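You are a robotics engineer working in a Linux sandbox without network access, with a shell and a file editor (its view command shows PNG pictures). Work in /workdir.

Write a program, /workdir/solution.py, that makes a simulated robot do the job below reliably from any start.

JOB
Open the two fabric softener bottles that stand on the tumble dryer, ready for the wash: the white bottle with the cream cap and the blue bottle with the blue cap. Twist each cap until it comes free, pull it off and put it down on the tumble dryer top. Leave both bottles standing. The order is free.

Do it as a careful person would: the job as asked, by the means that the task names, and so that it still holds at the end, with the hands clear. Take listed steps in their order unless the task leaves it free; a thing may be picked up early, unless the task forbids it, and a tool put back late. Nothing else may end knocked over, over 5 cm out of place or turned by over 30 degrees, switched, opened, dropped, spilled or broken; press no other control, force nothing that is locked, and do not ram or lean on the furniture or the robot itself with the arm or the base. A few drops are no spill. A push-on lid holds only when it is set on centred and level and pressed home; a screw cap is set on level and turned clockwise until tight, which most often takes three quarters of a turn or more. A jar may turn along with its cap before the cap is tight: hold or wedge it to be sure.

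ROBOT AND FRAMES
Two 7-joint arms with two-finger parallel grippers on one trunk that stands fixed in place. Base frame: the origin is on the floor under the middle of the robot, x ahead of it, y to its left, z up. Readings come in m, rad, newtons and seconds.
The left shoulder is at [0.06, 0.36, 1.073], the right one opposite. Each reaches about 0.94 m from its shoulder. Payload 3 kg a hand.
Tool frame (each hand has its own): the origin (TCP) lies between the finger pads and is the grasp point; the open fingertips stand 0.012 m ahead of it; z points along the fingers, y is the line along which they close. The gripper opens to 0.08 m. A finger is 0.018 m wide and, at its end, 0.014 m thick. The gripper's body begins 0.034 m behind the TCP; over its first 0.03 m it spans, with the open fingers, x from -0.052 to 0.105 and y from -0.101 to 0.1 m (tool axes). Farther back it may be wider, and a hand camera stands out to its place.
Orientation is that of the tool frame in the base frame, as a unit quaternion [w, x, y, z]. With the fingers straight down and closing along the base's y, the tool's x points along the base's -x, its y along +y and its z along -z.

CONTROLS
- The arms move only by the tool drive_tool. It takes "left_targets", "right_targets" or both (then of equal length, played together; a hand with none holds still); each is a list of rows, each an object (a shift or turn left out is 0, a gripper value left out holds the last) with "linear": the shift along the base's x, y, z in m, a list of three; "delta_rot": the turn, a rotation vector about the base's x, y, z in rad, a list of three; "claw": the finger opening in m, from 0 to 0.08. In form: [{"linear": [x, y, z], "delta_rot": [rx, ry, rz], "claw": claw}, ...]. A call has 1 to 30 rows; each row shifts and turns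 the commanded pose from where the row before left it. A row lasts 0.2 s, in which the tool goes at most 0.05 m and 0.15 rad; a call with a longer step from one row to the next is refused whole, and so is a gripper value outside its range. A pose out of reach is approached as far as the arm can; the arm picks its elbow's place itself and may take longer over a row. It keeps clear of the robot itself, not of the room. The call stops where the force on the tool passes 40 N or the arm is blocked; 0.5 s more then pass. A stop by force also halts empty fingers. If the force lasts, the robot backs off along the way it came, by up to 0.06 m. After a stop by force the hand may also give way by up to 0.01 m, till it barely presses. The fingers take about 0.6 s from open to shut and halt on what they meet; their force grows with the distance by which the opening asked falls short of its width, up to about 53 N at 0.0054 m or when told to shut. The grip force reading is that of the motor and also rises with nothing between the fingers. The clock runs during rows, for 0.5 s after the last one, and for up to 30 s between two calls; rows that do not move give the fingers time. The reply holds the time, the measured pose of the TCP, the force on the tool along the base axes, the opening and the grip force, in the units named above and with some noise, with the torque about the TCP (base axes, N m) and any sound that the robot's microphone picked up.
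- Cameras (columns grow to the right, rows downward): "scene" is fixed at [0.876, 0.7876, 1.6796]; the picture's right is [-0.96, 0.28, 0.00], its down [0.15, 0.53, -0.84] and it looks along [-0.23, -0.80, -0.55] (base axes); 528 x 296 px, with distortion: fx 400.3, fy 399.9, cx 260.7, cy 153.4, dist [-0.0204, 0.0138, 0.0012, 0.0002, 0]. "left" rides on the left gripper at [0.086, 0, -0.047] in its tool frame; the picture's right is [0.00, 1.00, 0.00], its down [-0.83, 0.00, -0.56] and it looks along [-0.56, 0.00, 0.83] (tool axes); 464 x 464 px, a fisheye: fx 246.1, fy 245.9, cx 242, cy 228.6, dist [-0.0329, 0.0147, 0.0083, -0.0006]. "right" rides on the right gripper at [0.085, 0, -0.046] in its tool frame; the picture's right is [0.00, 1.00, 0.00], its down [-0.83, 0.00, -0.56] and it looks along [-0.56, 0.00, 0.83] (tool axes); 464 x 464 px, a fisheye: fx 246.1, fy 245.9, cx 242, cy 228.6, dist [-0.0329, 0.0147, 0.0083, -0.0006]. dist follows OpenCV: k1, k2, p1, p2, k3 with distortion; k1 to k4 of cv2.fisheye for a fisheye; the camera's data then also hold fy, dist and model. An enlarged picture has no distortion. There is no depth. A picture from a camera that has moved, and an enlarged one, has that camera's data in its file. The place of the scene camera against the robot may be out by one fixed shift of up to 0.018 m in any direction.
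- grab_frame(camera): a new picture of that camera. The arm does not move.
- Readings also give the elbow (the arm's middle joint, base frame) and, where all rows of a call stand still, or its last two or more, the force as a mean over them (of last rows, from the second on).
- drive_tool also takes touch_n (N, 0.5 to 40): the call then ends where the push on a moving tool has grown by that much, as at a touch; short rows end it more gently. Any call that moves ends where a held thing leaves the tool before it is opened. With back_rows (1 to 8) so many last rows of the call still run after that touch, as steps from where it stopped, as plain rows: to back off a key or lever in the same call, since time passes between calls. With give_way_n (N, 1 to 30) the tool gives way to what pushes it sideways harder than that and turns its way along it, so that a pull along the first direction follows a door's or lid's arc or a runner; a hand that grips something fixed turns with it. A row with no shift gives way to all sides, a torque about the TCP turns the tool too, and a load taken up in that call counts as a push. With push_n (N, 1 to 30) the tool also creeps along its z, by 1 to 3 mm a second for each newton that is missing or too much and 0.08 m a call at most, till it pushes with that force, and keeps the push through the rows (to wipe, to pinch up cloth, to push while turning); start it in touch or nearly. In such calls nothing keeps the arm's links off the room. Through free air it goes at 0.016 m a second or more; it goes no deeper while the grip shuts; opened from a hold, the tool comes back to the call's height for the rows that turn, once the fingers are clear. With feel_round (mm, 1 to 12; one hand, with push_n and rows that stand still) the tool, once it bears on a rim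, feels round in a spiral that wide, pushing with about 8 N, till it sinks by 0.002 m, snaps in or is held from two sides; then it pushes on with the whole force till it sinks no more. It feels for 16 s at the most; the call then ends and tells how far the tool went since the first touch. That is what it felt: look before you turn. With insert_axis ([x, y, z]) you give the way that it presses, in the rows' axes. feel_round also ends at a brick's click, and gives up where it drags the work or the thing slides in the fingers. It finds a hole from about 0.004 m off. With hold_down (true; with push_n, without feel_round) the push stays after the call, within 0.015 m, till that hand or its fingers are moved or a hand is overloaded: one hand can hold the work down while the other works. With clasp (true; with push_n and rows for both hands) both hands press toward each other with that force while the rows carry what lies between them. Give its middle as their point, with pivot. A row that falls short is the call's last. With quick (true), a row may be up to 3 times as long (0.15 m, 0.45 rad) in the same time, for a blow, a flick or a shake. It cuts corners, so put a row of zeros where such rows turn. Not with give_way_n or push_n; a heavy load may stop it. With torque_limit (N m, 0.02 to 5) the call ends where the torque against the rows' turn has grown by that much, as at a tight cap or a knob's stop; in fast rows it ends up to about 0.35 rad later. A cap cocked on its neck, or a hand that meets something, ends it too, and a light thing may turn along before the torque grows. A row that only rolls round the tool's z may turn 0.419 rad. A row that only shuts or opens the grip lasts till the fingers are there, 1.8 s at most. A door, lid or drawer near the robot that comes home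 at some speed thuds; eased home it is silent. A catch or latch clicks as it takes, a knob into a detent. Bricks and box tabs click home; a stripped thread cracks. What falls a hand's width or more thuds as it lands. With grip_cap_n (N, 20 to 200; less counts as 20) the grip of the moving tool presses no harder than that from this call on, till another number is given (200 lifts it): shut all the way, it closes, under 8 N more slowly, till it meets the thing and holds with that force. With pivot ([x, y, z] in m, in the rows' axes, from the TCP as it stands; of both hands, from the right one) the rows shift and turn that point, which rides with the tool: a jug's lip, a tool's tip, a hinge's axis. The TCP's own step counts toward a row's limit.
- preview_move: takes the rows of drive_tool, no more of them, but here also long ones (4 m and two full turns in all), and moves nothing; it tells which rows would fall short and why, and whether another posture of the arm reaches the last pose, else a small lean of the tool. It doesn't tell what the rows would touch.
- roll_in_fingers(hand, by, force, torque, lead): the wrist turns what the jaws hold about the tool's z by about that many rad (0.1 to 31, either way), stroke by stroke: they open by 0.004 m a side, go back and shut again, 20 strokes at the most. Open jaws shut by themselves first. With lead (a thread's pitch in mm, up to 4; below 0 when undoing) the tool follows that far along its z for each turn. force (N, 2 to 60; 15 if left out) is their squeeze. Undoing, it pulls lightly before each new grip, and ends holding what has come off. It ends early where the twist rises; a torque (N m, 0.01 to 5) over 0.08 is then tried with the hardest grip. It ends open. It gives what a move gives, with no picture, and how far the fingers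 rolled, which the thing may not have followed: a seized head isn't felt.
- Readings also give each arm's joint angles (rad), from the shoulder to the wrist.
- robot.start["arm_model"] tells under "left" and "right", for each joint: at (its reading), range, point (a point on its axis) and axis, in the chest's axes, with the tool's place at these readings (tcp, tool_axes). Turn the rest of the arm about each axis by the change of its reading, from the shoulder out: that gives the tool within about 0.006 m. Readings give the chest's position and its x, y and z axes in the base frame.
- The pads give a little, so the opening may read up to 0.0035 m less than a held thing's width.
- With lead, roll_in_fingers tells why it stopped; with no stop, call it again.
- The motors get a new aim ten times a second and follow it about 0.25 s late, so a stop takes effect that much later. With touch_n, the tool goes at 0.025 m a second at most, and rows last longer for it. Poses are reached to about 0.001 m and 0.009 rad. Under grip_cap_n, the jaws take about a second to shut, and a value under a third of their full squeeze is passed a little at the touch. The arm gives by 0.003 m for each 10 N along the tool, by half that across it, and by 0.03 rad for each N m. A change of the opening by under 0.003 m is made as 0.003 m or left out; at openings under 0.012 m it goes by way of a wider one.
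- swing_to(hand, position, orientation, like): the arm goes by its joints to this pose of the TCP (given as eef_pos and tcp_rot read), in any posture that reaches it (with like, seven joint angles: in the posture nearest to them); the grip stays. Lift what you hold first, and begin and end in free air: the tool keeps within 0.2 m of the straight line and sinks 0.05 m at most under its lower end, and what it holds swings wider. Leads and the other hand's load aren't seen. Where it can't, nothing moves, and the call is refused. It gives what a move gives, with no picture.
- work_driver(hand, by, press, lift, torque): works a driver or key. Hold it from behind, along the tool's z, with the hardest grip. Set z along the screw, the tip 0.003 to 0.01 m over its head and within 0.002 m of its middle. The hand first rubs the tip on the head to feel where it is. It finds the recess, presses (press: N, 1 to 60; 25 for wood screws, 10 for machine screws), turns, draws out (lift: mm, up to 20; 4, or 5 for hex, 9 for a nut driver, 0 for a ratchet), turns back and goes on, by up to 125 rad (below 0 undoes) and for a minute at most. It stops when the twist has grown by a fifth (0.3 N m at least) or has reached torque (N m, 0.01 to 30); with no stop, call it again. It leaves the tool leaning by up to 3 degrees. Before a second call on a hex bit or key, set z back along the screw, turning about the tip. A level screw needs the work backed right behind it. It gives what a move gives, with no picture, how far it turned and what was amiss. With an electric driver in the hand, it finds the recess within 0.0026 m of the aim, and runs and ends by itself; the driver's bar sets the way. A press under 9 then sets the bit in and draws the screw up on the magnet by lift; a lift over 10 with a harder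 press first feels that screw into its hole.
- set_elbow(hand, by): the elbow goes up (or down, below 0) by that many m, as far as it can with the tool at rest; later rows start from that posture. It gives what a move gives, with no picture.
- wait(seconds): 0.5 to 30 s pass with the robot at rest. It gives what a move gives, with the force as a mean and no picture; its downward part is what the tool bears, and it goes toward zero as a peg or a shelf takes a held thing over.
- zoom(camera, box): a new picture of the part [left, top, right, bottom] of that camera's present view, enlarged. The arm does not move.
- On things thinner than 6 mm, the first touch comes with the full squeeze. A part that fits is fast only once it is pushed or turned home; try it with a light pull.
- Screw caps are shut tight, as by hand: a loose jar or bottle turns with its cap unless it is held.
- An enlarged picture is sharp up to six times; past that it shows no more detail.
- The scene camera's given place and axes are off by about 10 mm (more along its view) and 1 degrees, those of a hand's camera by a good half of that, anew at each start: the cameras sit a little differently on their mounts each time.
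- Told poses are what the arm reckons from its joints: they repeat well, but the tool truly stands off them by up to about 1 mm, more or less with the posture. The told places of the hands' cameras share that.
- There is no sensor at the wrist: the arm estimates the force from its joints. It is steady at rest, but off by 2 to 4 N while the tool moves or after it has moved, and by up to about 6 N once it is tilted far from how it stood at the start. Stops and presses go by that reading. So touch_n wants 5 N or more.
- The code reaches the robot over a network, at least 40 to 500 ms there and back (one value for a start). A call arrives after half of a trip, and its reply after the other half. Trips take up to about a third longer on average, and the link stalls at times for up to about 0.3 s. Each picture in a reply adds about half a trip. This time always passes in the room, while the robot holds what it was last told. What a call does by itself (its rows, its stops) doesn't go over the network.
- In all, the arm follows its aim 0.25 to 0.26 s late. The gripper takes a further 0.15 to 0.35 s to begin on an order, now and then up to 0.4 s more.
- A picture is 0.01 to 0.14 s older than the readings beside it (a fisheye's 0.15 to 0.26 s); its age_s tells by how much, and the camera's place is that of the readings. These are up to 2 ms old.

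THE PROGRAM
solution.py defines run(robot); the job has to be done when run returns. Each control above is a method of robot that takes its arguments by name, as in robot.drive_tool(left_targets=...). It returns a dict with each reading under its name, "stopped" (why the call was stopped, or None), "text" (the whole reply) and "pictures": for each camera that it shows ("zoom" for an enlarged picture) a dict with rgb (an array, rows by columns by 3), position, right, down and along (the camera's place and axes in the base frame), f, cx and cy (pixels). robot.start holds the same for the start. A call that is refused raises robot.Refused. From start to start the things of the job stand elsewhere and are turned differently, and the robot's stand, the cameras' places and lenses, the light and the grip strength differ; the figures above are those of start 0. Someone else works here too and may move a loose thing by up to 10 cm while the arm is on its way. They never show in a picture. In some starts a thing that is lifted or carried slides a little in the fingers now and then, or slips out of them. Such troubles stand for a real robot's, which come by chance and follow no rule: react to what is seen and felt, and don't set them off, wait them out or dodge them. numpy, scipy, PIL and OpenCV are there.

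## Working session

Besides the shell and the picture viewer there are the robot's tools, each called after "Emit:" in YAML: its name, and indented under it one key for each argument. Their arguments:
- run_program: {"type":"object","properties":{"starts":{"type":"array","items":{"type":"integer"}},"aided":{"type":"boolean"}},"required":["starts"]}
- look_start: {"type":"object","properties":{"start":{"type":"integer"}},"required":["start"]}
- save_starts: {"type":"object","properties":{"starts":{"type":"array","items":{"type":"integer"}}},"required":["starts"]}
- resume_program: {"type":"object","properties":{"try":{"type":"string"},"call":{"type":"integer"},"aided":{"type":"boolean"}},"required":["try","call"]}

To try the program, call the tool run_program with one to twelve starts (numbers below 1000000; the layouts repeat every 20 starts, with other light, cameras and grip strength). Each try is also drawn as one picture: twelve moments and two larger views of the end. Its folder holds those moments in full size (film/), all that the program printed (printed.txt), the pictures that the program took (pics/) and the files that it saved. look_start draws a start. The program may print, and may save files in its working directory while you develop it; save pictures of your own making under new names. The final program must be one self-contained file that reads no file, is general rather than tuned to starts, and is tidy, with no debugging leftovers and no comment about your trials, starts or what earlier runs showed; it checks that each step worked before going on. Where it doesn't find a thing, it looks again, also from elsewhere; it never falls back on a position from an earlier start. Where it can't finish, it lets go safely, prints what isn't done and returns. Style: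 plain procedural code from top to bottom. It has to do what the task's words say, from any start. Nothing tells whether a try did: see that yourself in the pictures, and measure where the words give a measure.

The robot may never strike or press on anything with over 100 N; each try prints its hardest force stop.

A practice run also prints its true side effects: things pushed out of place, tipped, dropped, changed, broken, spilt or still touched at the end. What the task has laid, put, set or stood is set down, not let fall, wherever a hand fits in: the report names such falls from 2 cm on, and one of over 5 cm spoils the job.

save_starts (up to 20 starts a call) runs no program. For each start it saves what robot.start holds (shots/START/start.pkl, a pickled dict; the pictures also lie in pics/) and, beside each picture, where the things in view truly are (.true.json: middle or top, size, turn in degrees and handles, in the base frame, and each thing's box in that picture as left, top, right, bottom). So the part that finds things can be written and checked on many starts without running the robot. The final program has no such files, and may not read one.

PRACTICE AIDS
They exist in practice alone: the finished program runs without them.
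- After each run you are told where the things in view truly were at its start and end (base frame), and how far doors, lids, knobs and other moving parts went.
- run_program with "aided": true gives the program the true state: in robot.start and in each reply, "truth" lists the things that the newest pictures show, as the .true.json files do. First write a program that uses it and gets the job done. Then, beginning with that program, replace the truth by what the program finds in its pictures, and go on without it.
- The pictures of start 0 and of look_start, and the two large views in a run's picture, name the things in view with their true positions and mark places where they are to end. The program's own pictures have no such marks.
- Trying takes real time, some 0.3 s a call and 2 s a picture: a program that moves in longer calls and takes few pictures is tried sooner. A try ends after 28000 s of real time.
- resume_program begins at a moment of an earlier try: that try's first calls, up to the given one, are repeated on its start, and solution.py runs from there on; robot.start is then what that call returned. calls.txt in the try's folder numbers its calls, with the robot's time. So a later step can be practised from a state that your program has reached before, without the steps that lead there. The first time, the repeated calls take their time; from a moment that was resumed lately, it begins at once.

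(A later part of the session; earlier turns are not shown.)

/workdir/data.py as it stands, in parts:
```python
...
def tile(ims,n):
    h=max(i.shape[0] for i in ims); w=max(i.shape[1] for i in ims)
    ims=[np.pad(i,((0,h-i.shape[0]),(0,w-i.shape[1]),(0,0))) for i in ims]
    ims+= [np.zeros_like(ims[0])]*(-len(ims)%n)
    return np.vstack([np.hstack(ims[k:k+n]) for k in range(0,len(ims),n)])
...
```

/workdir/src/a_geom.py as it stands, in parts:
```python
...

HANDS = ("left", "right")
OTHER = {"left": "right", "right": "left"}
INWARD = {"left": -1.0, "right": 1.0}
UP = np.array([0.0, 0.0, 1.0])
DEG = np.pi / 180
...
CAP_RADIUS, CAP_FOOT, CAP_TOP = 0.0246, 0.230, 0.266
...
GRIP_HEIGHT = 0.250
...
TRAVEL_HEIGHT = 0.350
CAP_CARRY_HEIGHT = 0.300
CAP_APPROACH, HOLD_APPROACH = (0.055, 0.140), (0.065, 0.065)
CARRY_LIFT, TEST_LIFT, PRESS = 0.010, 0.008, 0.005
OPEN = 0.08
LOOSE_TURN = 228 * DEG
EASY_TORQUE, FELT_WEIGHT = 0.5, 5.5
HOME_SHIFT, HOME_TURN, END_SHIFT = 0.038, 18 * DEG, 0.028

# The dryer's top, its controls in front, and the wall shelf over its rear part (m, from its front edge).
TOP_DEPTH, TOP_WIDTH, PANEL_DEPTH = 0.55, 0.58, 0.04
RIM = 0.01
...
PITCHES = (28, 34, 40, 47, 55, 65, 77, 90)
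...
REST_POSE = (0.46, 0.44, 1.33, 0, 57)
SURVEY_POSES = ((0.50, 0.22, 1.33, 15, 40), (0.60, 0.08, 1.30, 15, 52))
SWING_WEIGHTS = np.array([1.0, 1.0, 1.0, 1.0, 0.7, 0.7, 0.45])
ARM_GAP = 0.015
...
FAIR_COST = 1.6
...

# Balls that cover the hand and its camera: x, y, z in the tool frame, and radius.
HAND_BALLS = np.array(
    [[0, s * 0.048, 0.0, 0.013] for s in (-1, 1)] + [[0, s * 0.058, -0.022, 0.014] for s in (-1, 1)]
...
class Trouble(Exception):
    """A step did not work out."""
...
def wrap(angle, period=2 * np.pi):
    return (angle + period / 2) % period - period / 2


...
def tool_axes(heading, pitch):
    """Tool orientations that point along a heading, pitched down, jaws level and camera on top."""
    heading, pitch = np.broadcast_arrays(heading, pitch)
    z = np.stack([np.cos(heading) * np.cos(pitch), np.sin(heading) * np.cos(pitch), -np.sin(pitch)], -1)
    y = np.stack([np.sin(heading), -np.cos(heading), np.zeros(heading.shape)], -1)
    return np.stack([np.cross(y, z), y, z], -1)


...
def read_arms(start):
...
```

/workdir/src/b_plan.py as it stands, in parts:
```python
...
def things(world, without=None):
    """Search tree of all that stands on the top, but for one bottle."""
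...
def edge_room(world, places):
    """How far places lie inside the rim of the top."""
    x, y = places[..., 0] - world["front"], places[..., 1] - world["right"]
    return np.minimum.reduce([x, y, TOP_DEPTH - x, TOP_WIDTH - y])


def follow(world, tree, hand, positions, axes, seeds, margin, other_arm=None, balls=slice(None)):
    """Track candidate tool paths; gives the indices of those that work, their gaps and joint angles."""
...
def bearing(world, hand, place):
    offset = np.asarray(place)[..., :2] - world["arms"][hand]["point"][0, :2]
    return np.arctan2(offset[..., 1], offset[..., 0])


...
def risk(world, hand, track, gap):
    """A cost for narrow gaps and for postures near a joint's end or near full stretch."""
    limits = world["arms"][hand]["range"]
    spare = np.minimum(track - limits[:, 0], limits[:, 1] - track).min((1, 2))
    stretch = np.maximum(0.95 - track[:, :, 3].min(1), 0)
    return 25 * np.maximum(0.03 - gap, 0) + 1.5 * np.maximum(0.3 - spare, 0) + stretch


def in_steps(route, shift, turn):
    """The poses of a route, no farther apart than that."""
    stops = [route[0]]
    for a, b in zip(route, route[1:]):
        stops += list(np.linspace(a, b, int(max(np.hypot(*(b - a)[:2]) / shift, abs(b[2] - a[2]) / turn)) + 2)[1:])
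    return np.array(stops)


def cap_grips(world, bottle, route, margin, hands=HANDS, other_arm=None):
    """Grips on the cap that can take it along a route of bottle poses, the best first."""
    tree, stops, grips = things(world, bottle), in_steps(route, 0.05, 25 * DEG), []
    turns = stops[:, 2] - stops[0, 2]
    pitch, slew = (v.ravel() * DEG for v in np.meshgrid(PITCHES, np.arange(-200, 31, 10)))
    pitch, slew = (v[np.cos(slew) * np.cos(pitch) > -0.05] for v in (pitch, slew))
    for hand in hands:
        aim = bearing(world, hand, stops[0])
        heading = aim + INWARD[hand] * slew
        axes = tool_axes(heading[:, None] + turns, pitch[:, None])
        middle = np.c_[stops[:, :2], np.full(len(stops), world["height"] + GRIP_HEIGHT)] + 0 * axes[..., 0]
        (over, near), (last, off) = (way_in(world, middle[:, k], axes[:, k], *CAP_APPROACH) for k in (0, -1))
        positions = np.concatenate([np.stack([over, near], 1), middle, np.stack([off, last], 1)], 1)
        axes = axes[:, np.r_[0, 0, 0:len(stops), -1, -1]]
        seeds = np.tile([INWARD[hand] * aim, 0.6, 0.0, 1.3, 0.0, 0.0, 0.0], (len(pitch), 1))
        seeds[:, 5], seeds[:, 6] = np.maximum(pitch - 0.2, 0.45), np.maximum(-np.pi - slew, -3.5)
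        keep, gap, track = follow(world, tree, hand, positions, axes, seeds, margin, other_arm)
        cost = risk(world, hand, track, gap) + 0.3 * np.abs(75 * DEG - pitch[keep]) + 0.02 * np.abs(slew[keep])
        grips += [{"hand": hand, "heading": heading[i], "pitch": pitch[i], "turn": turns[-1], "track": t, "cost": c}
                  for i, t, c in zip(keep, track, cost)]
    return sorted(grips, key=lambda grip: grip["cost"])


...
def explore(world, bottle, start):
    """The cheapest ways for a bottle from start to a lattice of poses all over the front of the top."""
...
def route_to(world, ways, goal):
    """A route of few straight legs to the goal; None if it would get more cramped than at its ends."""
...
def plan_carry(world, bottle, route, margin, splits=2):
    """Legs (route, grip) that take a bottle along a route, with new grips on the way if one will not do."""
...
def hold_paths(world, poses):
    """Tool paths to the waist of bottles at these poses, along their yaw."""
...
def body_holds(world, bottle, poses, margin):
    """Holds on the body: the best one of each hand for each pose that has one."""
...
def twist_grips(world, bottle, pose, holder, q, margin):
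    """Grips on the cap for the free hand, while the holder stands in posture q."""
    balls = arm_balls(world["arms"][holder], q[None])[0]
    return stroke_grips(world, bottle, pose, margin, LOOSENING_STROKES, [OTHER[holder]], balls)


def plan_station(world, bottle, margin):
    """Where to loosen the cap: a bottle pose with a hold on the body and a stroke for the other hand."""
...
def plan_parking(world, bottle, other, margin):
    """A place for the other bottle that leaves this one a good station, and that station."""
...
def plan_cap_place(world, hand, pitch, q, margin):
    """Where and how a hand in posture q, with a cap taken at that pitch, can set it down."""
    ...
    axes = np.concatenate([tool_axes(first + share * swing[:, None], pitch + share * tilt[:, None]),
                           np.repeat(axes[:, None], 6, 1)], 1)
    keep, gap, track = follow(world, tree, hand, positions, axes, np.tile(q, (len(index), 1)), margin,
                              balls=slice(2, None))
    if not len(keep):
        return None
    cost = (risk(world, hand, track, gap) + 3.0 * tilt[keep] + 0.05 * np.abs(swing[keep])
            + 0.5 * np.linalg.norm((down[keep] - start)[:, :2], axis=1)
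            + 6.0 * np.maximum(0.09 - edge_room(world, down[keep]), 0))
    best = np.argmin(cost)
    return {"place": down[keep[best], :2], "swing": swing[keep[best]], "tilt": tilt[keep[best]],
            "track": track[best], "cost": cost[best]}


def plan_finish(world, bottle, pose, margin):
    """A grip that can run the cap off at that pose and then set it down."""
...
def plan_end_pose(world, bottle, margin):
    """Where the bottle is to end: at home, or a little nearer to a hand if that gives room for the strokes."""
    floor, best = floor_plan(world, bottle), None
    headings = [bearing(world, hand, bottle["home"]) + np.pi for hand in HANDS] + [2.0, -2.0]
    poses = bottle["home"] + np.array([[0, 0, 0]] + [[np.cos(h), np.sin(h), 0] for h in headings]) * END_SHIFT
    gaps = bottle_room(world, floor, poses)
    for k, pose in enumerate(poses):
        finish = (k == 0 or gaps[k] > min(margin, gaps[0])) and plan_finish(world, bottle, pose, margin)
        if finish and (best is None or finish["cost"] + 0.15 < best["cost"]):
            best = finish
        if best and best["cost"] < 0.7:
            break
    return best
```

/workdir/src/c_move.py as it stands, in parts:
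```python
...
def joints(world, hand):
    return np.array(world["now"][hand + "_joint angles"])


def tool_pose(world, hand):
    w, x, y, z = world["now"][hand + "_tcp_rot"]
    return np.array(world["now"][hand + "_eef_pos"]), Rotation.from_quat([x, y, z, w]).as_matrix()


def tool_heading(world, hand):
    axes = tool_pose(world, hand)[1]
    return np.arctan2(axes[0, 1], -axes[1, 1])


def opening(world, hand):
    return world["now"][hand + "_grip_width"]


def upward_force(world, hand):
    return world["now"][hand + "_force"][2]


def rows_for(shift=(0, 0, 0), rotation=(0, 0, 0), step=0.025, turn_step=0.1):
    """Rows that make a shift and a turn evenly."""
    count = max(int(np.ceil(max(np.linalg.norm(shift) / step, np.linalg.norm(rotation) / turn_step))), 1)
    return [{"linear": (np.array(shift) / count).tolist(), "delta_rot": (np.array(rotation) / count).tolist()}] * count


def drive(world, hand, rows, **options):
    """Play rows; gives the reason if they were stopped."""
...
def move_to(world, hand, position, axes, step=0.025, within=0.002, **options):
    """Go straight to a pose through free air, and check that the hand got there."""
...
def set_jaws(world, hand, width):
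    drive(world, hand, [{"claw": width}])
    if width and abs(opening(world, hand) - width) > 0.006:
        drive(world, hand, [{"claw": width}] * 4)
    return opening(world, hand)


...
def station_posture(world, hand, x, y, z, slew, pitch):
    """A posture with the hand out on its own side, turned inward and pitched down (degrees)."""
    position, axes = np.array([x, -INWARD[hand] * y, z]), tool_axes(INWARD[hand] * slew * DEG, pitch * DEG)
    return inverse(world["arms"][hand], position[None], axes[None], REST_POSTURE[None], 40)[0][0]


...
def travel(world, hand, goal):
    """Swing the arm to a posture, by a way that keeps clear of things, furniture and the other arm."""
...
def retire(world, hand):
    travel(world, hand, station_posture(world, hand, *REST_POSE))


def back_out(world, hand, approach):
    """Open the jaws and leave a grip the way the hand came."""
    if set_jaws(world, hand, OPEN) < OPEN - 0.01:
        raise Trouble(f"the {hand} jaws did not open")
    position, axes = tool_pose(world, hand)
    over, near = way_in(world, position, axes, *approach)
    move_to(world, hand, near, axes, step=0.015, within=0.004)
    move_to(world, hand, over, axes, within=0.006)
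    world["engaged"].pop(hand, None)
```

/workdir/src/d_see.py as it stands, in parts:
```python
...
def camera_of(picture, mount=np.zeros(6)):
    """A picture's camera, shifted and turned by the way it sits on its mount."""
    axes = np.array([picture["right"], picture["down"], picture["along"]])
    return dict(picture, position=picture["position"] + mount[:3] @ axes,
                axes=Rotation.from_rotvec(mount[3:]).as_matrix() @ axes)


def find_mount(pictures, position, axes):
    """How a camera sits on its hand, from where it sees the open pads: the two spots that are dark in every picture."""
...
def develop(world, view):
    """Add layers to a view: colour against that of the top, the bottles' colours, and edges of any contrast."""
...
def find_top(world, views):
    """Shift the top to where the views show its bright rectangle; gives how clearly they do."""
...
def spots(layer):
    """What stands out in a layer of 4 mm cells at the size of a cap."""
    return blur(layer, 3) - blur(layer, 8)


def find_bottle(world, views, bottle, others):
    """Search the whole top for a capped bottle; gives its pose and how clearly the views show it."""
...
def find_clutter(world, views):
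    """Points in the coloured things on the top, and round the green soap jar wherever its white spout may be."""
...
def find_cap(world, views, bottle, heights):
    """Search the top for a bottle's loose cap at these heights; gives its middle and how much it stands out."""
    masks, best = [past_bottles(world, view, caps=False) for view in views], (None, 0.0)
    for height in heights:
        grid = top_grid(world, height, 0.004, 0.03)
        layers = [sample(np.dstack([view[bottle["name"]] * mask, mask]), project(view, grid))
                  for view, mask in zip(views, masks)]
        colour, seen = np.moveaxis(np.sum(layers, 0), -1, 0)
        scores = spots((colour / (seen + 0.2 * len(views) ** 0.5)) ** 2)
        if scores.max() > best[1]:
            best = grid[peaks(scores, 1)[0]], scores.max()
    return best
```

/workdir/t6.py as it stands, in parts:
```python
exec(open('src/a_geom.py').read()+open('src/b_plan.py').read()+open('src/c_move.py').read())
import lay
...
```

```bash
cd /workdir && cp -r src src_v1 && python3 - <<'E'
def sub(f,a,b):
    s=open(f).read(); assert s.count(a)==1,(f,a,s.count(a)); open(f,'w').write(s.replace(a,b))
f='src/d_see.py'
sub(f,'''        scores = spots((colour / (seen + 0.2 * len(views) ** 0.5)) ** 2)
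''','''        scores = spots((colour / (seen + 0.2 * len(views) ** 0.5)) ** 2)
        if bottle["cap_at"] is not None:
            scores *= np.interp(np.linalg.norm(grid - bottle["cap_at"], axis=-1), [0.03, 0.08], [1.0, 0.4])
''')
s=open(f).read()
s+='''

def picture_from(world, hand):
    return world["robot"].grab_frame(camera=hand)["pictures"][hand]


def view_from(world, hand):
    return develop(world, camera_of(picture_from(world, hand), world["mounts"][hand]))


def look_round(world, shift):
    """Pictures of the top from three places for each hand."""
    views = []
    for hand in HANDS:
        pictures = []
        for pose in (REST_POSE, *np.add(SURVEY_POSES, shift)):
            travel(world, hand, station_posture(world, hand, *pose))
            pictures.append(picture_from(world, hand))
        if world["mounts"].get(hand) is None:
            world["mounts"][hand] = find_mount([world["robot"].start["pictures"][hand]] + pictures,
                                               *tool_pose(world, hand))
        if world["mounts"][hand] is None:
            raise Trouble(f"the {hand} camera does not show its finger pads")
        views += [camera_of(picture, world["mounts"][hand]) for picture in pictures]
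        retire(world, hand)
    return views


def is_home(bottle):
    off = bottle["pose"] - bottle["home"]
    return np.hypot(*off[:2]) < HOME_SHIFT and abs(off[2] + DRIFT) < HOME_TURN


def locate(world, views, name):
    """Find a bottle, or find it again: where it stands, and whether its cap is on."""
    others = [bottle for bottle in world["bottles"] if bottle["name"] != name]
    known = [bottle for bottle in world["bottles"] if bottle["name"] == name]
    bottle = known[0] if known else {"name": name, "turned": 0.0, "loose": False, "cap_at": None, "cap_down": False,
                                     "handled": False, "setbacks": 0}
    capped, (pose, clearness) = True, find_bottle(world, views, dict(bottle, capped=True), others)
    if bottle["loose"]:
        bare = fit_bottle(world, views, dict(bottle, capped=False), others, 0.03, np.arange(-32, 33, 4) * DEG)
        if clearness < max(0.85 * bare[1], CLEAR):
            capped, (pose, clearness) = False, bare
    if clearness < (CLEAR if capped else FAINT):
        raise Trouble(f"the {name} bottle is not seen standing on the dryer")
    if known:
        off = np.r_[pose[:2] - bottle["pose"][:2], wrap(pose[2] - bottle["pose"][2], np.pi)]
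        if np.hypot(*off[:2]) > MOVED and not bottle["handled"] and is_home(bottle):
            bottle["home"] = bottle["home"] + off
        bottle.update(pose=bottle["pose"] + off, capped=capped, handled=False)
    else:
        world["bottles"].append(dict(bottle, pose=pose, home=pose, capped=capped))


def survey(world, shift):
    """Look the whole top over: its rim, the bottles, loose caps and what else lies there."""
    cameras = look_round(world, shift)
    if not world["bottles"] and find_top(world, [develop(world, view) for view in cameras]) < 0.3:
        raise Trouble("the dryer's top is not seen")
    views = [develop(world, view) for view in cameras]
    for name in NAMES:
        locate(world, views, name)
    for bottle in world["bottles"]:
        middle, contrast = (None, 0.0) if bottle["capped"] else find_cap(world, views, bottle, CAP_LEVELS)
        bottle["cap_at"] = middle if contrast > CAP_CONTRAST else None
    world["clutter"] = find_clutter(world, views)
    for bottle in world["bottles"]:
        middle = bottle["cap_at"]
        bottle["cap_down"] = (middle is not None and middle[2] < world["height"] + 0.04
                              and edge_room(world, middle) > -RIM
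                              and (np.linalg.norm((world["clutter"] - middle)[:, :2], axis=1) > 0.015).all())


def look_at(world, hand, bottle, reach=0.02, turn=12, clear=CLEAR):
    """Check with one hand's camera that a bottle is where it should be, and correct its pose."""
    others = [other for other in world["bottles"] if other is not bottle]
    pose, clearness = fit_bottle(world, [view_from(world, hand)], bottle, others, reach,
                                 np.arange(-turn, turn + 1, 2) * DEG)
    off = pose - bottle["pose"]
    if clearness < clear or np.hypot(*off[:2]) > MOVED:
        raise Trouble(f"the {bottle['name']} bottle is not where it was")
    bottle.update(pose=bottle["pose"] + off * [1, 1, 0.5], handled=False)
'''
open(f,'w').write(s)

f='src/a_geom.py'
sub(f,'HANDS = ("left", "right")','NAMES = ("blue", "white")\nHANDS = ("left", "right")')
sub(f,'CAP_APPROACH, HOLD_APPROACH = (0.055, 0.140), (0.065, 0.065)','CAP_APPROACH, HOLD_APPROACH, STRAIGHT_UP = (0.055, 0.140), (0.065, 0.065), (0.0, 0.0)')
sub(f,'CARRY_LIFT, TEST_LIFT, PRESS = 0.010, 0.008, 0.005','CARRY_LIFT, PRESS, TEST_LIFTS = 0.010, 0.005, (0.013, 0.008, 0.012)')
sub(f,'HOME_SHIFT, HOME_TURN, END_SHIFT = 0.038, 18 * DEG, 0.028','HOME_SHIFT, HOME_TURN, END_SHIFT, DRIFT = 0.036, 14 * DEG, 0.026, 5 * DEG')
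sub(f,'TOP_DEPTH, TOP_WIDTH, PANEL_DEPTH = 0.55, 0.58, 0.04','TOP_HEIGHT, TOP_DEPTH, TOP_WIDTH, PANEL_DEPTH = 0.85, 0.55, 0.58, 0.04')
sub(f,'SWING_WEIGHTS =','SURVEY_SHIFTS = ((0, 0, 0, 0, 0), (0.02, 0.08, 0.03, 8, 3), (0.02, -0.06, -0.02, -8, -3))\nSWING_WEIGHTS =')
sub(f,'\n# Balls that cover','CLEAR, FAINT, MOVED = 1.05, 0.6, 0.016\nCAP_LEVELS, CAP_CONTRAST = (0.02, 0.035, 0.05, 0.065, 0.08), 0.07\n\n# Balls that cover')

f='src/b_plan.py'
sub(f,'''            + 6.0 * np.maximum(0.09 - edge_room(world, down[keep]), 0))''','''            + 6.0 * np.maximum(0.11 - edge_room(world, down[keep]), 0)
            + 0.5 * (tree.query(positions[keep, 1:4] * [1, 1, 0] + (world["height"] + 0.01) * UP)[0] < 0.03).mean(1))''')
sub(f,'''    poses = bottle["home"] + np.array([[0, 0, 0]] + [[np.cos(h), np.sin(h), 0] for h in headings]) * END_SHIFT
''','''    poses = bottle["home"] + np.array([[0, 0, 0]] + [[np.cos(h), np.sin(h), 0] for h in headings]) * END_SHIFT
    poses[:, 2] -= DRIFT
''')
sub(f,'''        seeds = np.tile([INWARD[hand] * aim, 0.6, 0.0, 1.3, 0.0, 0.0, 0.0], (len(pitch), 1))
        seeds[:, 5], seeds[:, 6] = np.maximum(pitch - 0.2, 0.45), np.maximum(-np.pi - slew, -3.5)
        keep, gap, track = follow(world, tree, hand, positions, axes, seeds, margin, other_arm)
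''','''        keep, gap, track = follow(world, tree, hand, positions, axes, overhead_seeds(hand, aim, pitch, slew),
                                  margin, other_arm)
''')
sub(f,'''def cap_grips(''','''def overhead_seeds(hand, aim, pitch, slew):
    """Rough postures for grips from above."""
    seeds = np.tile([INWARD[hand] * aim, 0.6, 0.0, 1.3, 0.0, 0.0, 0.0], (len(pitch), 1))
    seeds[:, 5], seeds[:, 6] = np.maximum(pitch - 0.2, 0.45), np.maximum(-np.pi - slew, -3.5)
    return seeds


def cap_grips(''')
s=open(f).read()
s+='''

def plan_fetch(world, bottle, margin):
    """A grip from above on a loose cap that lies on something else than the bare top."""
    tree, middle, grips = things(world), bottle["cap_at"] + 0.003 * UP, []
    pitch, slew = (v.ravel() * DEG for v in np.meshgrid(PITCHES, np.arange(-120, 31, 15)))
    path = np.linspace(np.r_[middle[:2], world["height"] + TRAVEL_HEIGHT], middle, 7)
    for hand in HANDS:
        aim = bearing(world, hand, middle)
        heading = aim + INWARD[hand] * slew
        axes = tool_axes(heading[:, None] + np.zeros(len(path)), pitch[:, None])
        keep, gap, track = follow(world, tree, hand, path + 0 * axes[..., 0], axes,
                                  overhead_seeds(hand, aim, pitch, slew), margin, balls=slice(2, None))
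        cost = risk(world, hand, track, gap) + 0.3 * np.abs(75 * DEG - pitch[keep]) + 0.1 * np.abs(slew[keep])
        grips += [{"hand": hand, "heading": heading[i], "pitch": pitch[i], "track": t, "cost": c}
                  for i, t, c in zip(keep, track, cost)]
    for grip in sorted(grips, key=lambda grip: grip["cost"])[:6]:
        place = plan_cap_place(world, grip["hand"], grip["pitch"], grip["track"][0], margin)
        if place:
            return dict(grip, place=place)
    return None
'''
open(f,'w').write(s)

f='src/c_move.py'
sub(f,'''def back_out(''','''def lower_to_touch(world, hand, most):
    """Go down gently till what the hand holds bears on something; tells whether it did."""
    return drive(world, hand, rows_for(-most * UP, step=0.002 if most < 0.04 else 0.005), touch_n=7) is not None


def back_out(''')
E
cat > src/e_job.py <<'E'


# ---------------------------------------------------------------- the job

def cap_middle(world, bottle):
    return np.r_[bottle["pose"][:2], world["height"] + GRIP_HEIGHT]


def check_grip(world, hand, slack=0.006):
    if abs(opening(world, hand) - 2 * CAP_RADIUS) > slack:
        raise Trouble(f"the {hand} jaws do not hold the cap")


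def take_cap(world, bottle, grip, turn=12):
    """Grip the cap, looking on the way whether the bottle is still there; gives the pose and the unloaded force."""
    hand, axes = grip["hand"], tool_axes(grip["heading"], grip["pitch"])
    travel(world, hand, grip["track"][0])
    look_at(world, hand, bottle, turn=turn)
    world["engaged"][hand] = CAP_APPROACH
    move_to(world, hand, cap_middle(world, bottle) - CAP_APPROACH[0] * axes[:, 2], axes, step=0.02)
    look_at(world, hand, bottle, turn=turn)
    bottle["handled"] = True
    move_to(world, hand, cap_middle(world, bottle), axes, within=0.0015, touch_n=10)
    start, force = tool_pose(world, hand), upward_force(world, hand)
    set_jaws(world, hand, 0.0)
    check_grip(world, hand)
    return start, force


def regrip(world, hand, start):
    """Open the jaws, go back round the cap and shut them again."""
    if set_jaws(world, hand, OPEN) < OPEN - 0.01:
        raise Trouble(f"the {hand} jaws did not open")
    move_to(world, hand, *start, step=0.01, within=0.0015)
    set_jaws(world, hand, 0.0)
    check_grip(world, hand)


def twist(world, hand, angle, pace):
    """Turn the hand anticlockwise about the vertical; gives how far it went."""
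    heading = tool_heading(world, hand)
    if drive(world, hand, rows_for(rotation=angle * UP, turn_step=pace)):
        raise Trouble(f"the twist was stopped: {world['now']['stopped']}")
    return wrap(tool_heading(world, hand) - heading)


def carry(world, bottle, route, grip):
    """Take a bottle along a route just clear of the top; if it slides in the jaws, stand it down at once."""
    hand = grip["hand"]
    take_cap(world, bottle, grip)
    standing, heading = upward_force(world, hand), tool_heading(world, hand)
    stops = in_steps(np.vstack([np.r_[tool_pose(world, hand)[0][:2], bottle["pose"][2]], route[1:]]), 0.2, 90 * DEG)
    drive(world, hand, rows_for(CARRY_LIFT * UP, step=0.004))
    hanging = upward_force(world, hand)
    for shift in np.diff(stops, axis=0):
        if upward_force(world, hand) > min(hanging + 6, standing - 3) or drive(
                world, hand, rows_for(shift * [1, 1, 0], shift[2] * UP, step=0.008, turn_step=0.08), touch_n=6):
            break
    if upward_force(world, hand) < hanging + 6:
        lower_to_touch(world, hand, CARRY_LIFT + 0.001)
    bottle["pose"] = np.r_[tool_pose(world, hand)[0][:2], bottle["pose"][2] + wrap(tool_heading(world, hand) - heading)]
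    back_out(world, hand, CAP_APPROACH)
    look_at(world, hand, bottle)


def bring(world, bottle, goal, margin):
    """Carry a bottle to a pose, in as many goes as it takes."""
    for _ in range(8):
        miss = bottle["pose"] - goal
        if np.hypot(*miss[:2]) < 0.008 and abs(miss[2]) < 7 * DEG:
            return
        route = route_to(world, explore(world, bottle, bottle["pose"]), goal)
        legs = route is not None and (plan_carry(world, bottle, route, margin)
                                      or plan_carry(world, bottle, route, margin / 2))
        if not legs:
            raise Trouble(f"no way to carry the {bottle['name']} bottle")
        retire(world, OTHER[legs[0][1]["hand"]])
        carry(world, bottle, *legs[0])
    raise Trouble(f"the {bottle['name']} bottle did not get to its place")


def hold_body(world, bottle, hold):
    """Take the bottle by its waist, across its narrow side."""
    hand = hold["hand"]
    travel(world, hand, hold["track"][0])
    look_at(world, hand, bottle)
    heading = hold["heading"] + np.clip(wrap(bottle["pose"][2] - hold["heading"], np.pi), -3 * DEG, 3 * DEG)
    positions, axes = (v[0] for v in hold_paths(world, np.array([[*bottle["pose"][:2], heading]])))
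    world["engaged"][hand] = HOLD_APPROACH
    move_to(world, hand, positions[3], axes[3], step=0.02)
    look_at(world, hand, dict(bottle), reach=0.004, turn=0, clear=FAINT)
    bottle["handled"] = True
    move_to(world, hand, positions[4], axes[4], within=0.0015, touch_n=12)
    if not 0.052 < set_jaws(world, hand, 0.0) < 0.070:
        raise Trouble(f"the {hand} jaws missed the {bottle['name']} bottle's waist")
    bottle["pose"] = bottle["pose"] + [0, 0, wrap(heading - bottle["pose"][2], np.pi)]


def held_torque(world, holder, bottle):
    """The torque about the bottle's axis that the holding hand feels."""
    lever = cap_middle(world, bottle) - tool_pose(world, holder)[0]
    return world["now"][holder + "_ft_torque"][2] - np.cross(lever, world["now"][holder + "_force"])[2]


def loosen(world, bottle, hold, margin):
    """With one hand on the body, turn the cap with the other till only a last bit of its thread holds."""
    holder, hand = hold["hand"], OTHER[hold["hand"]]
    holds = [h for h in body_holds(world, bottle, bottle["pose"][None], margin / 2) if h["hand"] == holder]
    retire(world, hand)
    hold_body(world, bottle, holds[0] if holds else hold)
    grips = twist_grips(world, bottle, bottle["pose"], holder, joints(world, holder), margin / 2)
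    if not grips:
        raise Trouble(f"no room to turn the {bottle['name']} bottle's cap")
    start = take_cap(world, bottle, grips[0], turn=0)[0]
    slack = held_torque(world, holder, bottle)
    for _ in range(12):
        turned = twist(world, hand, min(grips[0]["turn"], LOOSE_TURN - bottle["turned"]),
                       0.14 if bottle["turned"] else 0.06)
        if held_torque(world, holder, bottle) - slack < EASY_TORQUE:
            bottle["turned"] += turned
        if bottle["turned"] > LOOSE_TURN - 12 * DEG:
            break
        regrip(world, hand, start)
    else:
        raise Trouble(f"the {bottle['name']} bottle's cap stays tight")
    bottle["loose"] = True
    back_out(world, hand, CAP_APPROACH)
    retire(world, hand)
    back_out(world, holder, HOLD_APPROACH)
    look_at(world, holder, bottle)
    retire(world, holder)


def run_off(world, bottle, grip):
    """Unscrew a loose cap stroke by stroke, trying after each whether it lifts off without the bottle."""
    hand = grip["hand"]
    start, empty = take_cap(world, bottle, grip)
    for _ in range(int(720 * DEG / grip["turn"])):
        drive(world, hand, rows_for(-PRESS * UP, step=0.003))
        bottle["turned"] += twist(world, hand, grip["turn"], 0.14)
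        for lift in TEST_LIFTS:
            drive(world, hand, rows_for(lift * UP, step=0.004) + [{}])
            if upward_force(world, hand) < empty - FELT_WEIGHT:
                break
        else:
            return
        lower_to_touch(world, hand, tool_pose(world, hand)[0][2] - start[0][2] + 0.001)
        regrip(world, hand, start)
    raise Trouble(f"the {bottle['name']} bottle's cap does not come free")


def set_cap_down(world, bottle, grip, margin):
    """Lift the cap that the jaws hold, and stand it on a free part of the top."""
    hand = grip["hand"]
    world["engaged"][hand] = STRAIGHT_UP
    position, axes = tool_pose(world, hand)
    position[2] = world["height"] + CAP_CARRY_HEIGHT
    move_to(world, hand, position, axes, step=0.01, within=0.004)
    check_grip(world, hand, slack=0.017)
    bottle.update(capped=False, cap_at=None)
    spot = plan_cap_place(world, hand, grip["pitch"], joints(world, hand), margin / 2) or grip["place"]
    heading = tool_heading(world, hand)
    for share in (0.5, 1.0):
        axes = tool_axes(heading + share * spot["swing"], grip["pitch"] + share * spot["tilt"])
        move_to(world, hand, position + share * np.r_[spot["place"] - position[:2], 0], axes, within=0.004)
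    down = np.r_[spot["place"], world["height"] + GRIP_HEIGHT - CAP_FOOT]
    move_to(world, hand, down + 0.02 * UP, axes)
    touched = lower_to_touch(world, hand, 0.035)
    check_grip(world, hand, slack=0.017)
    if not touched:
        raise Trouble(f"the {bottle['name']} bottle's cap did not touch the top")
    bottle.update(cap_at=down, cap_down=True)
    back_out(world, hand, STRAIGHT_UP)


def loosen_one(world, bottle, margin):
    """Find a place where both hands can get at the bottle, clearing the other one away if need be."""
    station = plan_station(world, bottle, margin)
    for other in world["bottles"]:
        if other is not bottle and other["capped"] and (station is None or station["cost"] > FAIR_COST):
            cleared = plan_parking(world, bottle, other, margin)
            if cleared and (station is None or cleared["cost"] + 0.3 < station["cost"]):
                bring(world, other, cleared["parking"], margin)
                station = cleared
    if station is None:
        raise Trouble(f"no place to hold the {bottle['name']} bottle")
    bring(world, bottle, station["hold"]["pose"], margin)
    loosen(world, bottle, station["hold"], margin)
    stand_home(world, bottle, margin)


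def stand_home(world, bottle, margin):
    """Stand a bottle back where it was found."""
    if not is_home(bottle):
        end = plan_end_pose(world, bottle, margin)
        bring(world, bottle, end["pose"] if end else bottle["home"] - [0, 0, DRIFT], margin)


def open_one(world, bottle, margin):
    """Take the loosened cap off a bottle that stands at home, and set it down."""
    grip = plan_finish(world, bottle, bottle["pose"], margin)
    if grip is None or grip["cost"] > FAIR_COST:
        end = plan_end_pose(world, bottle, margin)
        if end and (grip is None or end["cost"] + 0.4 < grip["cost"]):
            bring(world, bottle, end["pose"], margin)
            grip = plan_finish(world, bottle, bottle["pose"], margin / 2)
    if grip is None:
        raise Trouble(f"no room to unscrew the {bottle['name']} bottle's cap")
    retire(world, OTHER[grip["hand"]])
    run_off(world, bottle, grip)
    set_cap_down(world, bottle, grip, margin)


def fetch_cap(world, bottle, margin):
    """Pick up a cap that has slipped out and lies on something else, and set it down on the bare top."""
    grip = plan_fetch(world, bottle, margin / 2)
    if grip is None:
        raise Trouble(f"the {bottle['name']} bottle's cap lies out of reach")
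    hand, axes = grip["hand"], tool_axes(grip["heading"], grip["pitch"])
    retire(world, OTHER[hand])
    travel(world, hand, grip["track"][0])
    world["engaged"][hand] = STRAIGHT_UP
    move_to(world, hand, bottle["cap_at"] + 0.09 * UP, axes)
    seen, contrast = find_cap(world, [view_from(world, hand)], bottle, [bottle["cap_at"][2] - world["height"]])
    if contrast < CAP_CONTRAST or np.linalg.norm(seen - bottle["cap_at"]) > 0.025:
        raise Trouble(f"the {bottle['name']} bottle's cap is not where it was")
    move_to(world, hand, bottle["cap_at"] + 0.035 * UP, axes)
    lower_to_touch(world, hand, 0.032)
    set_jaws(world, hand, 0.0)
    check_grip(world, hand, slack=0.017)
    set_cap_down(world, bottle, grip, margin)


def let_go(world):
    """Set down what the hands hold, free them and draw them back."""
    for hand, approach in sorted(world["engaged"].items(), key=lambda item: item[1] is HOLD_APPROACH):
        if approach is not HOLD_APPROACH and 0.025 < opening(world, hand) < 0.07:
            lower_to_touch(world, hand, max(tool_pose(world, hand)[0][2] - world["height"] - 0.01, 0.002))
        back_out(world, hand, approach)
        retire(world, hand)
    for hand in HANDS:
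        retire(world, hand)


def next_step(world):
    """The next thing to do and its bottle: both caps are loosened first, as an open bottle is not carried."""
    bottles = sorted((b for b in world["bottles"] if b["setbacks"] < 5), key=lambda b: (b["setbacks"] // 3, -b["home"][0]))
    steps = ([(loosen_one, b) for b in bottles if not b["loose"]]
             + [(stand_home, b) for b in bottles if b["capped"] and not is_home(b)]
             + [(open_one, b) for b in bottles if b["capped"]]
             + [(fetch_cap, b) for b in bottles if b["cap_at"] is not None and not b["cap_down"]])
    return steps[0] if steps else (None, None)


def undone(world):
    """What is left of the job, by the last survey and the steps since."""
    found = {bottle["name"]: bottle for bottle in world["bottles"]}
    return [f"the {name} bottle was not found" if name not in found
            else f"the {name} bottle is not open" if found[name]["capped"]
            else f"the {name} bottle's cap is not seen on the dryer's top"
            for name in NAMES if name not in found or not found[name]["cap_down"]]


def run(robot):
    world = {"robot": robot, "now": robot.start, "arms": read_arms(robot.start), "mounts": {}, "engaged": {},
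             "height": TOP_HEIGHT, "front": 0.6, "right": -TOP_WIDTH / 2, "clutter": np.zeros((0, 3)), "bottles": []}
    idle, trouble = 0, None
    for attempt in range(12):
        bottle, idle = None, idle + 1
        try:
            let_go(world)
            survey(world, SURVEY_SHIFTS[attempt % len(SURVEY_SHIFTS)])
            if not undone(world):
                print("Both bottles stand open, and their caps lie on the dryer.")
                return
            step, bottle = next_step(world)
            while step:
                idle = 0
                step(world, bottle, 0.01 if bottle["setbacks"] < 2 else 0.005)
                step, bottle = next_step(world)
        except (Trouble, robot.Refused) as setback:
            print("Setback:", setback)
            trouble = setback
            if bottle:
                bottle["setbacks"] += 1
        if idle >= len(SURVEY_SHIFTS):
            break
    try:
        let_go(world)
    except (Trouble, robot.Refused) as setback:
        print("The hands could not be drawn back:", setback)
    print("Not done:", "; ".join(undone(world)) or f"the result could not be confirmed: {trouble}")
E
cat > src/z_dev.py <<'E'


import pickle, time
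np.set_printoptions(precision=3, suppress=True, linewidth=250)
DEV = {"looks": [], "log": []}


def log(tag, hand, *more):
    n = DEV["world"]["now"]
    DEV["log"].append(" ".join(str(x) for x in (n["time_s"], tag, hand, n[hand + "_eef_pos"], "F", n[hand + "_force"], "T", n[hand + "_ft_torque"], "w", n[hand + "_grip_width"], "q", np.round(n[hand + "_joint angles"], 2).tolist(), *more)))


_command, _run, _fit, _picture_from, _find_cap, _find_top = command, run, fit_bottle, picture_from, find_cap, find_top


def command(world, control, **a):
    DEV["world"] = world
    try:
        r = _command(world, control, **a)
    except Exception as e:
        DEV["log"].append("REFUSED %s %s %s" % (control, a if control == "swing_to" else "", e))
        raise
    hand = a.get("hand") or ("left" if "left_targets" in a else "right")
    extra = {k: v for k, v in r.items() if not k.startswith(("left", "right", "chest", "time", "text", "pict", "truth", "stopped", "stops so"))}
    if control == "swing_to":
        log("  swing", hand, "dq %.2f" % np.abs(np.array(a["like"]) - r[hand + "_joint angles"]).max(), r["stopped"] or "", extra or "")
    else:
        log("  drive%d" % len(a[hand + "_targets"]), hand, r["stopped"] or "", extra or "")
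    return r


def picture_from(world, hand):
    r = world["robot"].grab_frame(camera=hand)
    DEV["looks"].append({"camera": hand, "pic": r["pictures"][hand], "truth": r.get("truth"), "now": {k: v for k, v in world["now"].items() if k not in ("pictures", "truth", "text")},
                         "world": {k: pickle.loads(pickle.dumps(v)) for k, v in world.items() if k not in ("robot", "now", "arms")}})
    return r["pictures"][hand]


def fit_bottle(world, views, bottle, others, reach, yaws):
    pose, q = _fit(world, views, bottle, others, reach, yaws)
    if len(yaws) != 15:
        DEV["log"].append("%s FIT #%d n%d %s %s capped %d off %s q %.2f" % (world["now"]["time_s"], len(DEV["looks"]) - 1, len(views), bottle["name"], pose, bottle["capped"], ((pose - bottle["pose"]) * [1e3, 1e3, 57.3]).round(1), q))
    return pose, q


def find_cap(world, views, bottle, heights):
    r = _find_cap(world, views, bottle, heights)
    DEV["log"].append("%s CAP %s %s %.2f expected %s" % (world["now"]["time_s"], bottle["name"], *r, bottle["cap_at"]))
    return r


def traced(f):
    def g(world, *a, **k):
        DEV["log"].append("%s STEP %s %s" % (world["now"]["time_s"], f.__name__, [x["name"] for x in a if isinstance(x, dict) and "name" in x]))
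        try:
            return f(world, *a, **k)
        except Trouble as t:
            DEV["log"].append("%s TROUBLE %s %s" % (world["now"]["time_s"], f.__name__, t))
            raise
    return g


for _n in "survey loosen_one stand_home open_one fetch_cap carry loosen run_off set_cap_down let_go".split():
    globals()[_n] = traced(globals()[_n])


def run(robot):
    try:
        _run(robot)
    finally:
        open("log.txt", "w").write("\n".join(DEV["log"]))
        pickle.dump({"looks": DEV["looks"], "start": dict(robot.start)}, open("looks.pkl", "wb"))
        print("cpu", round(time.process_time()), [int(np.degrees(b["turned"])) for b in DEV["world"]["bottles"]])
E
cat > mk.sh <<'E'
#!/bin/bash
cd /workdir; cat src/a_geom.py src/b_plan.py src/c_move.py src/d_see.py src/e_job.py $@ > solution.py; python3 -m py_compile solution.py
E
mv src/d_truth.py src_v1/; ./mk.sh src/z_dev.py; wc -l solution.py; python3 -m pyflakes solution.py 2>&1 | head
```

```text
1397 solution.py
python3.13: No module named pyflakes
```

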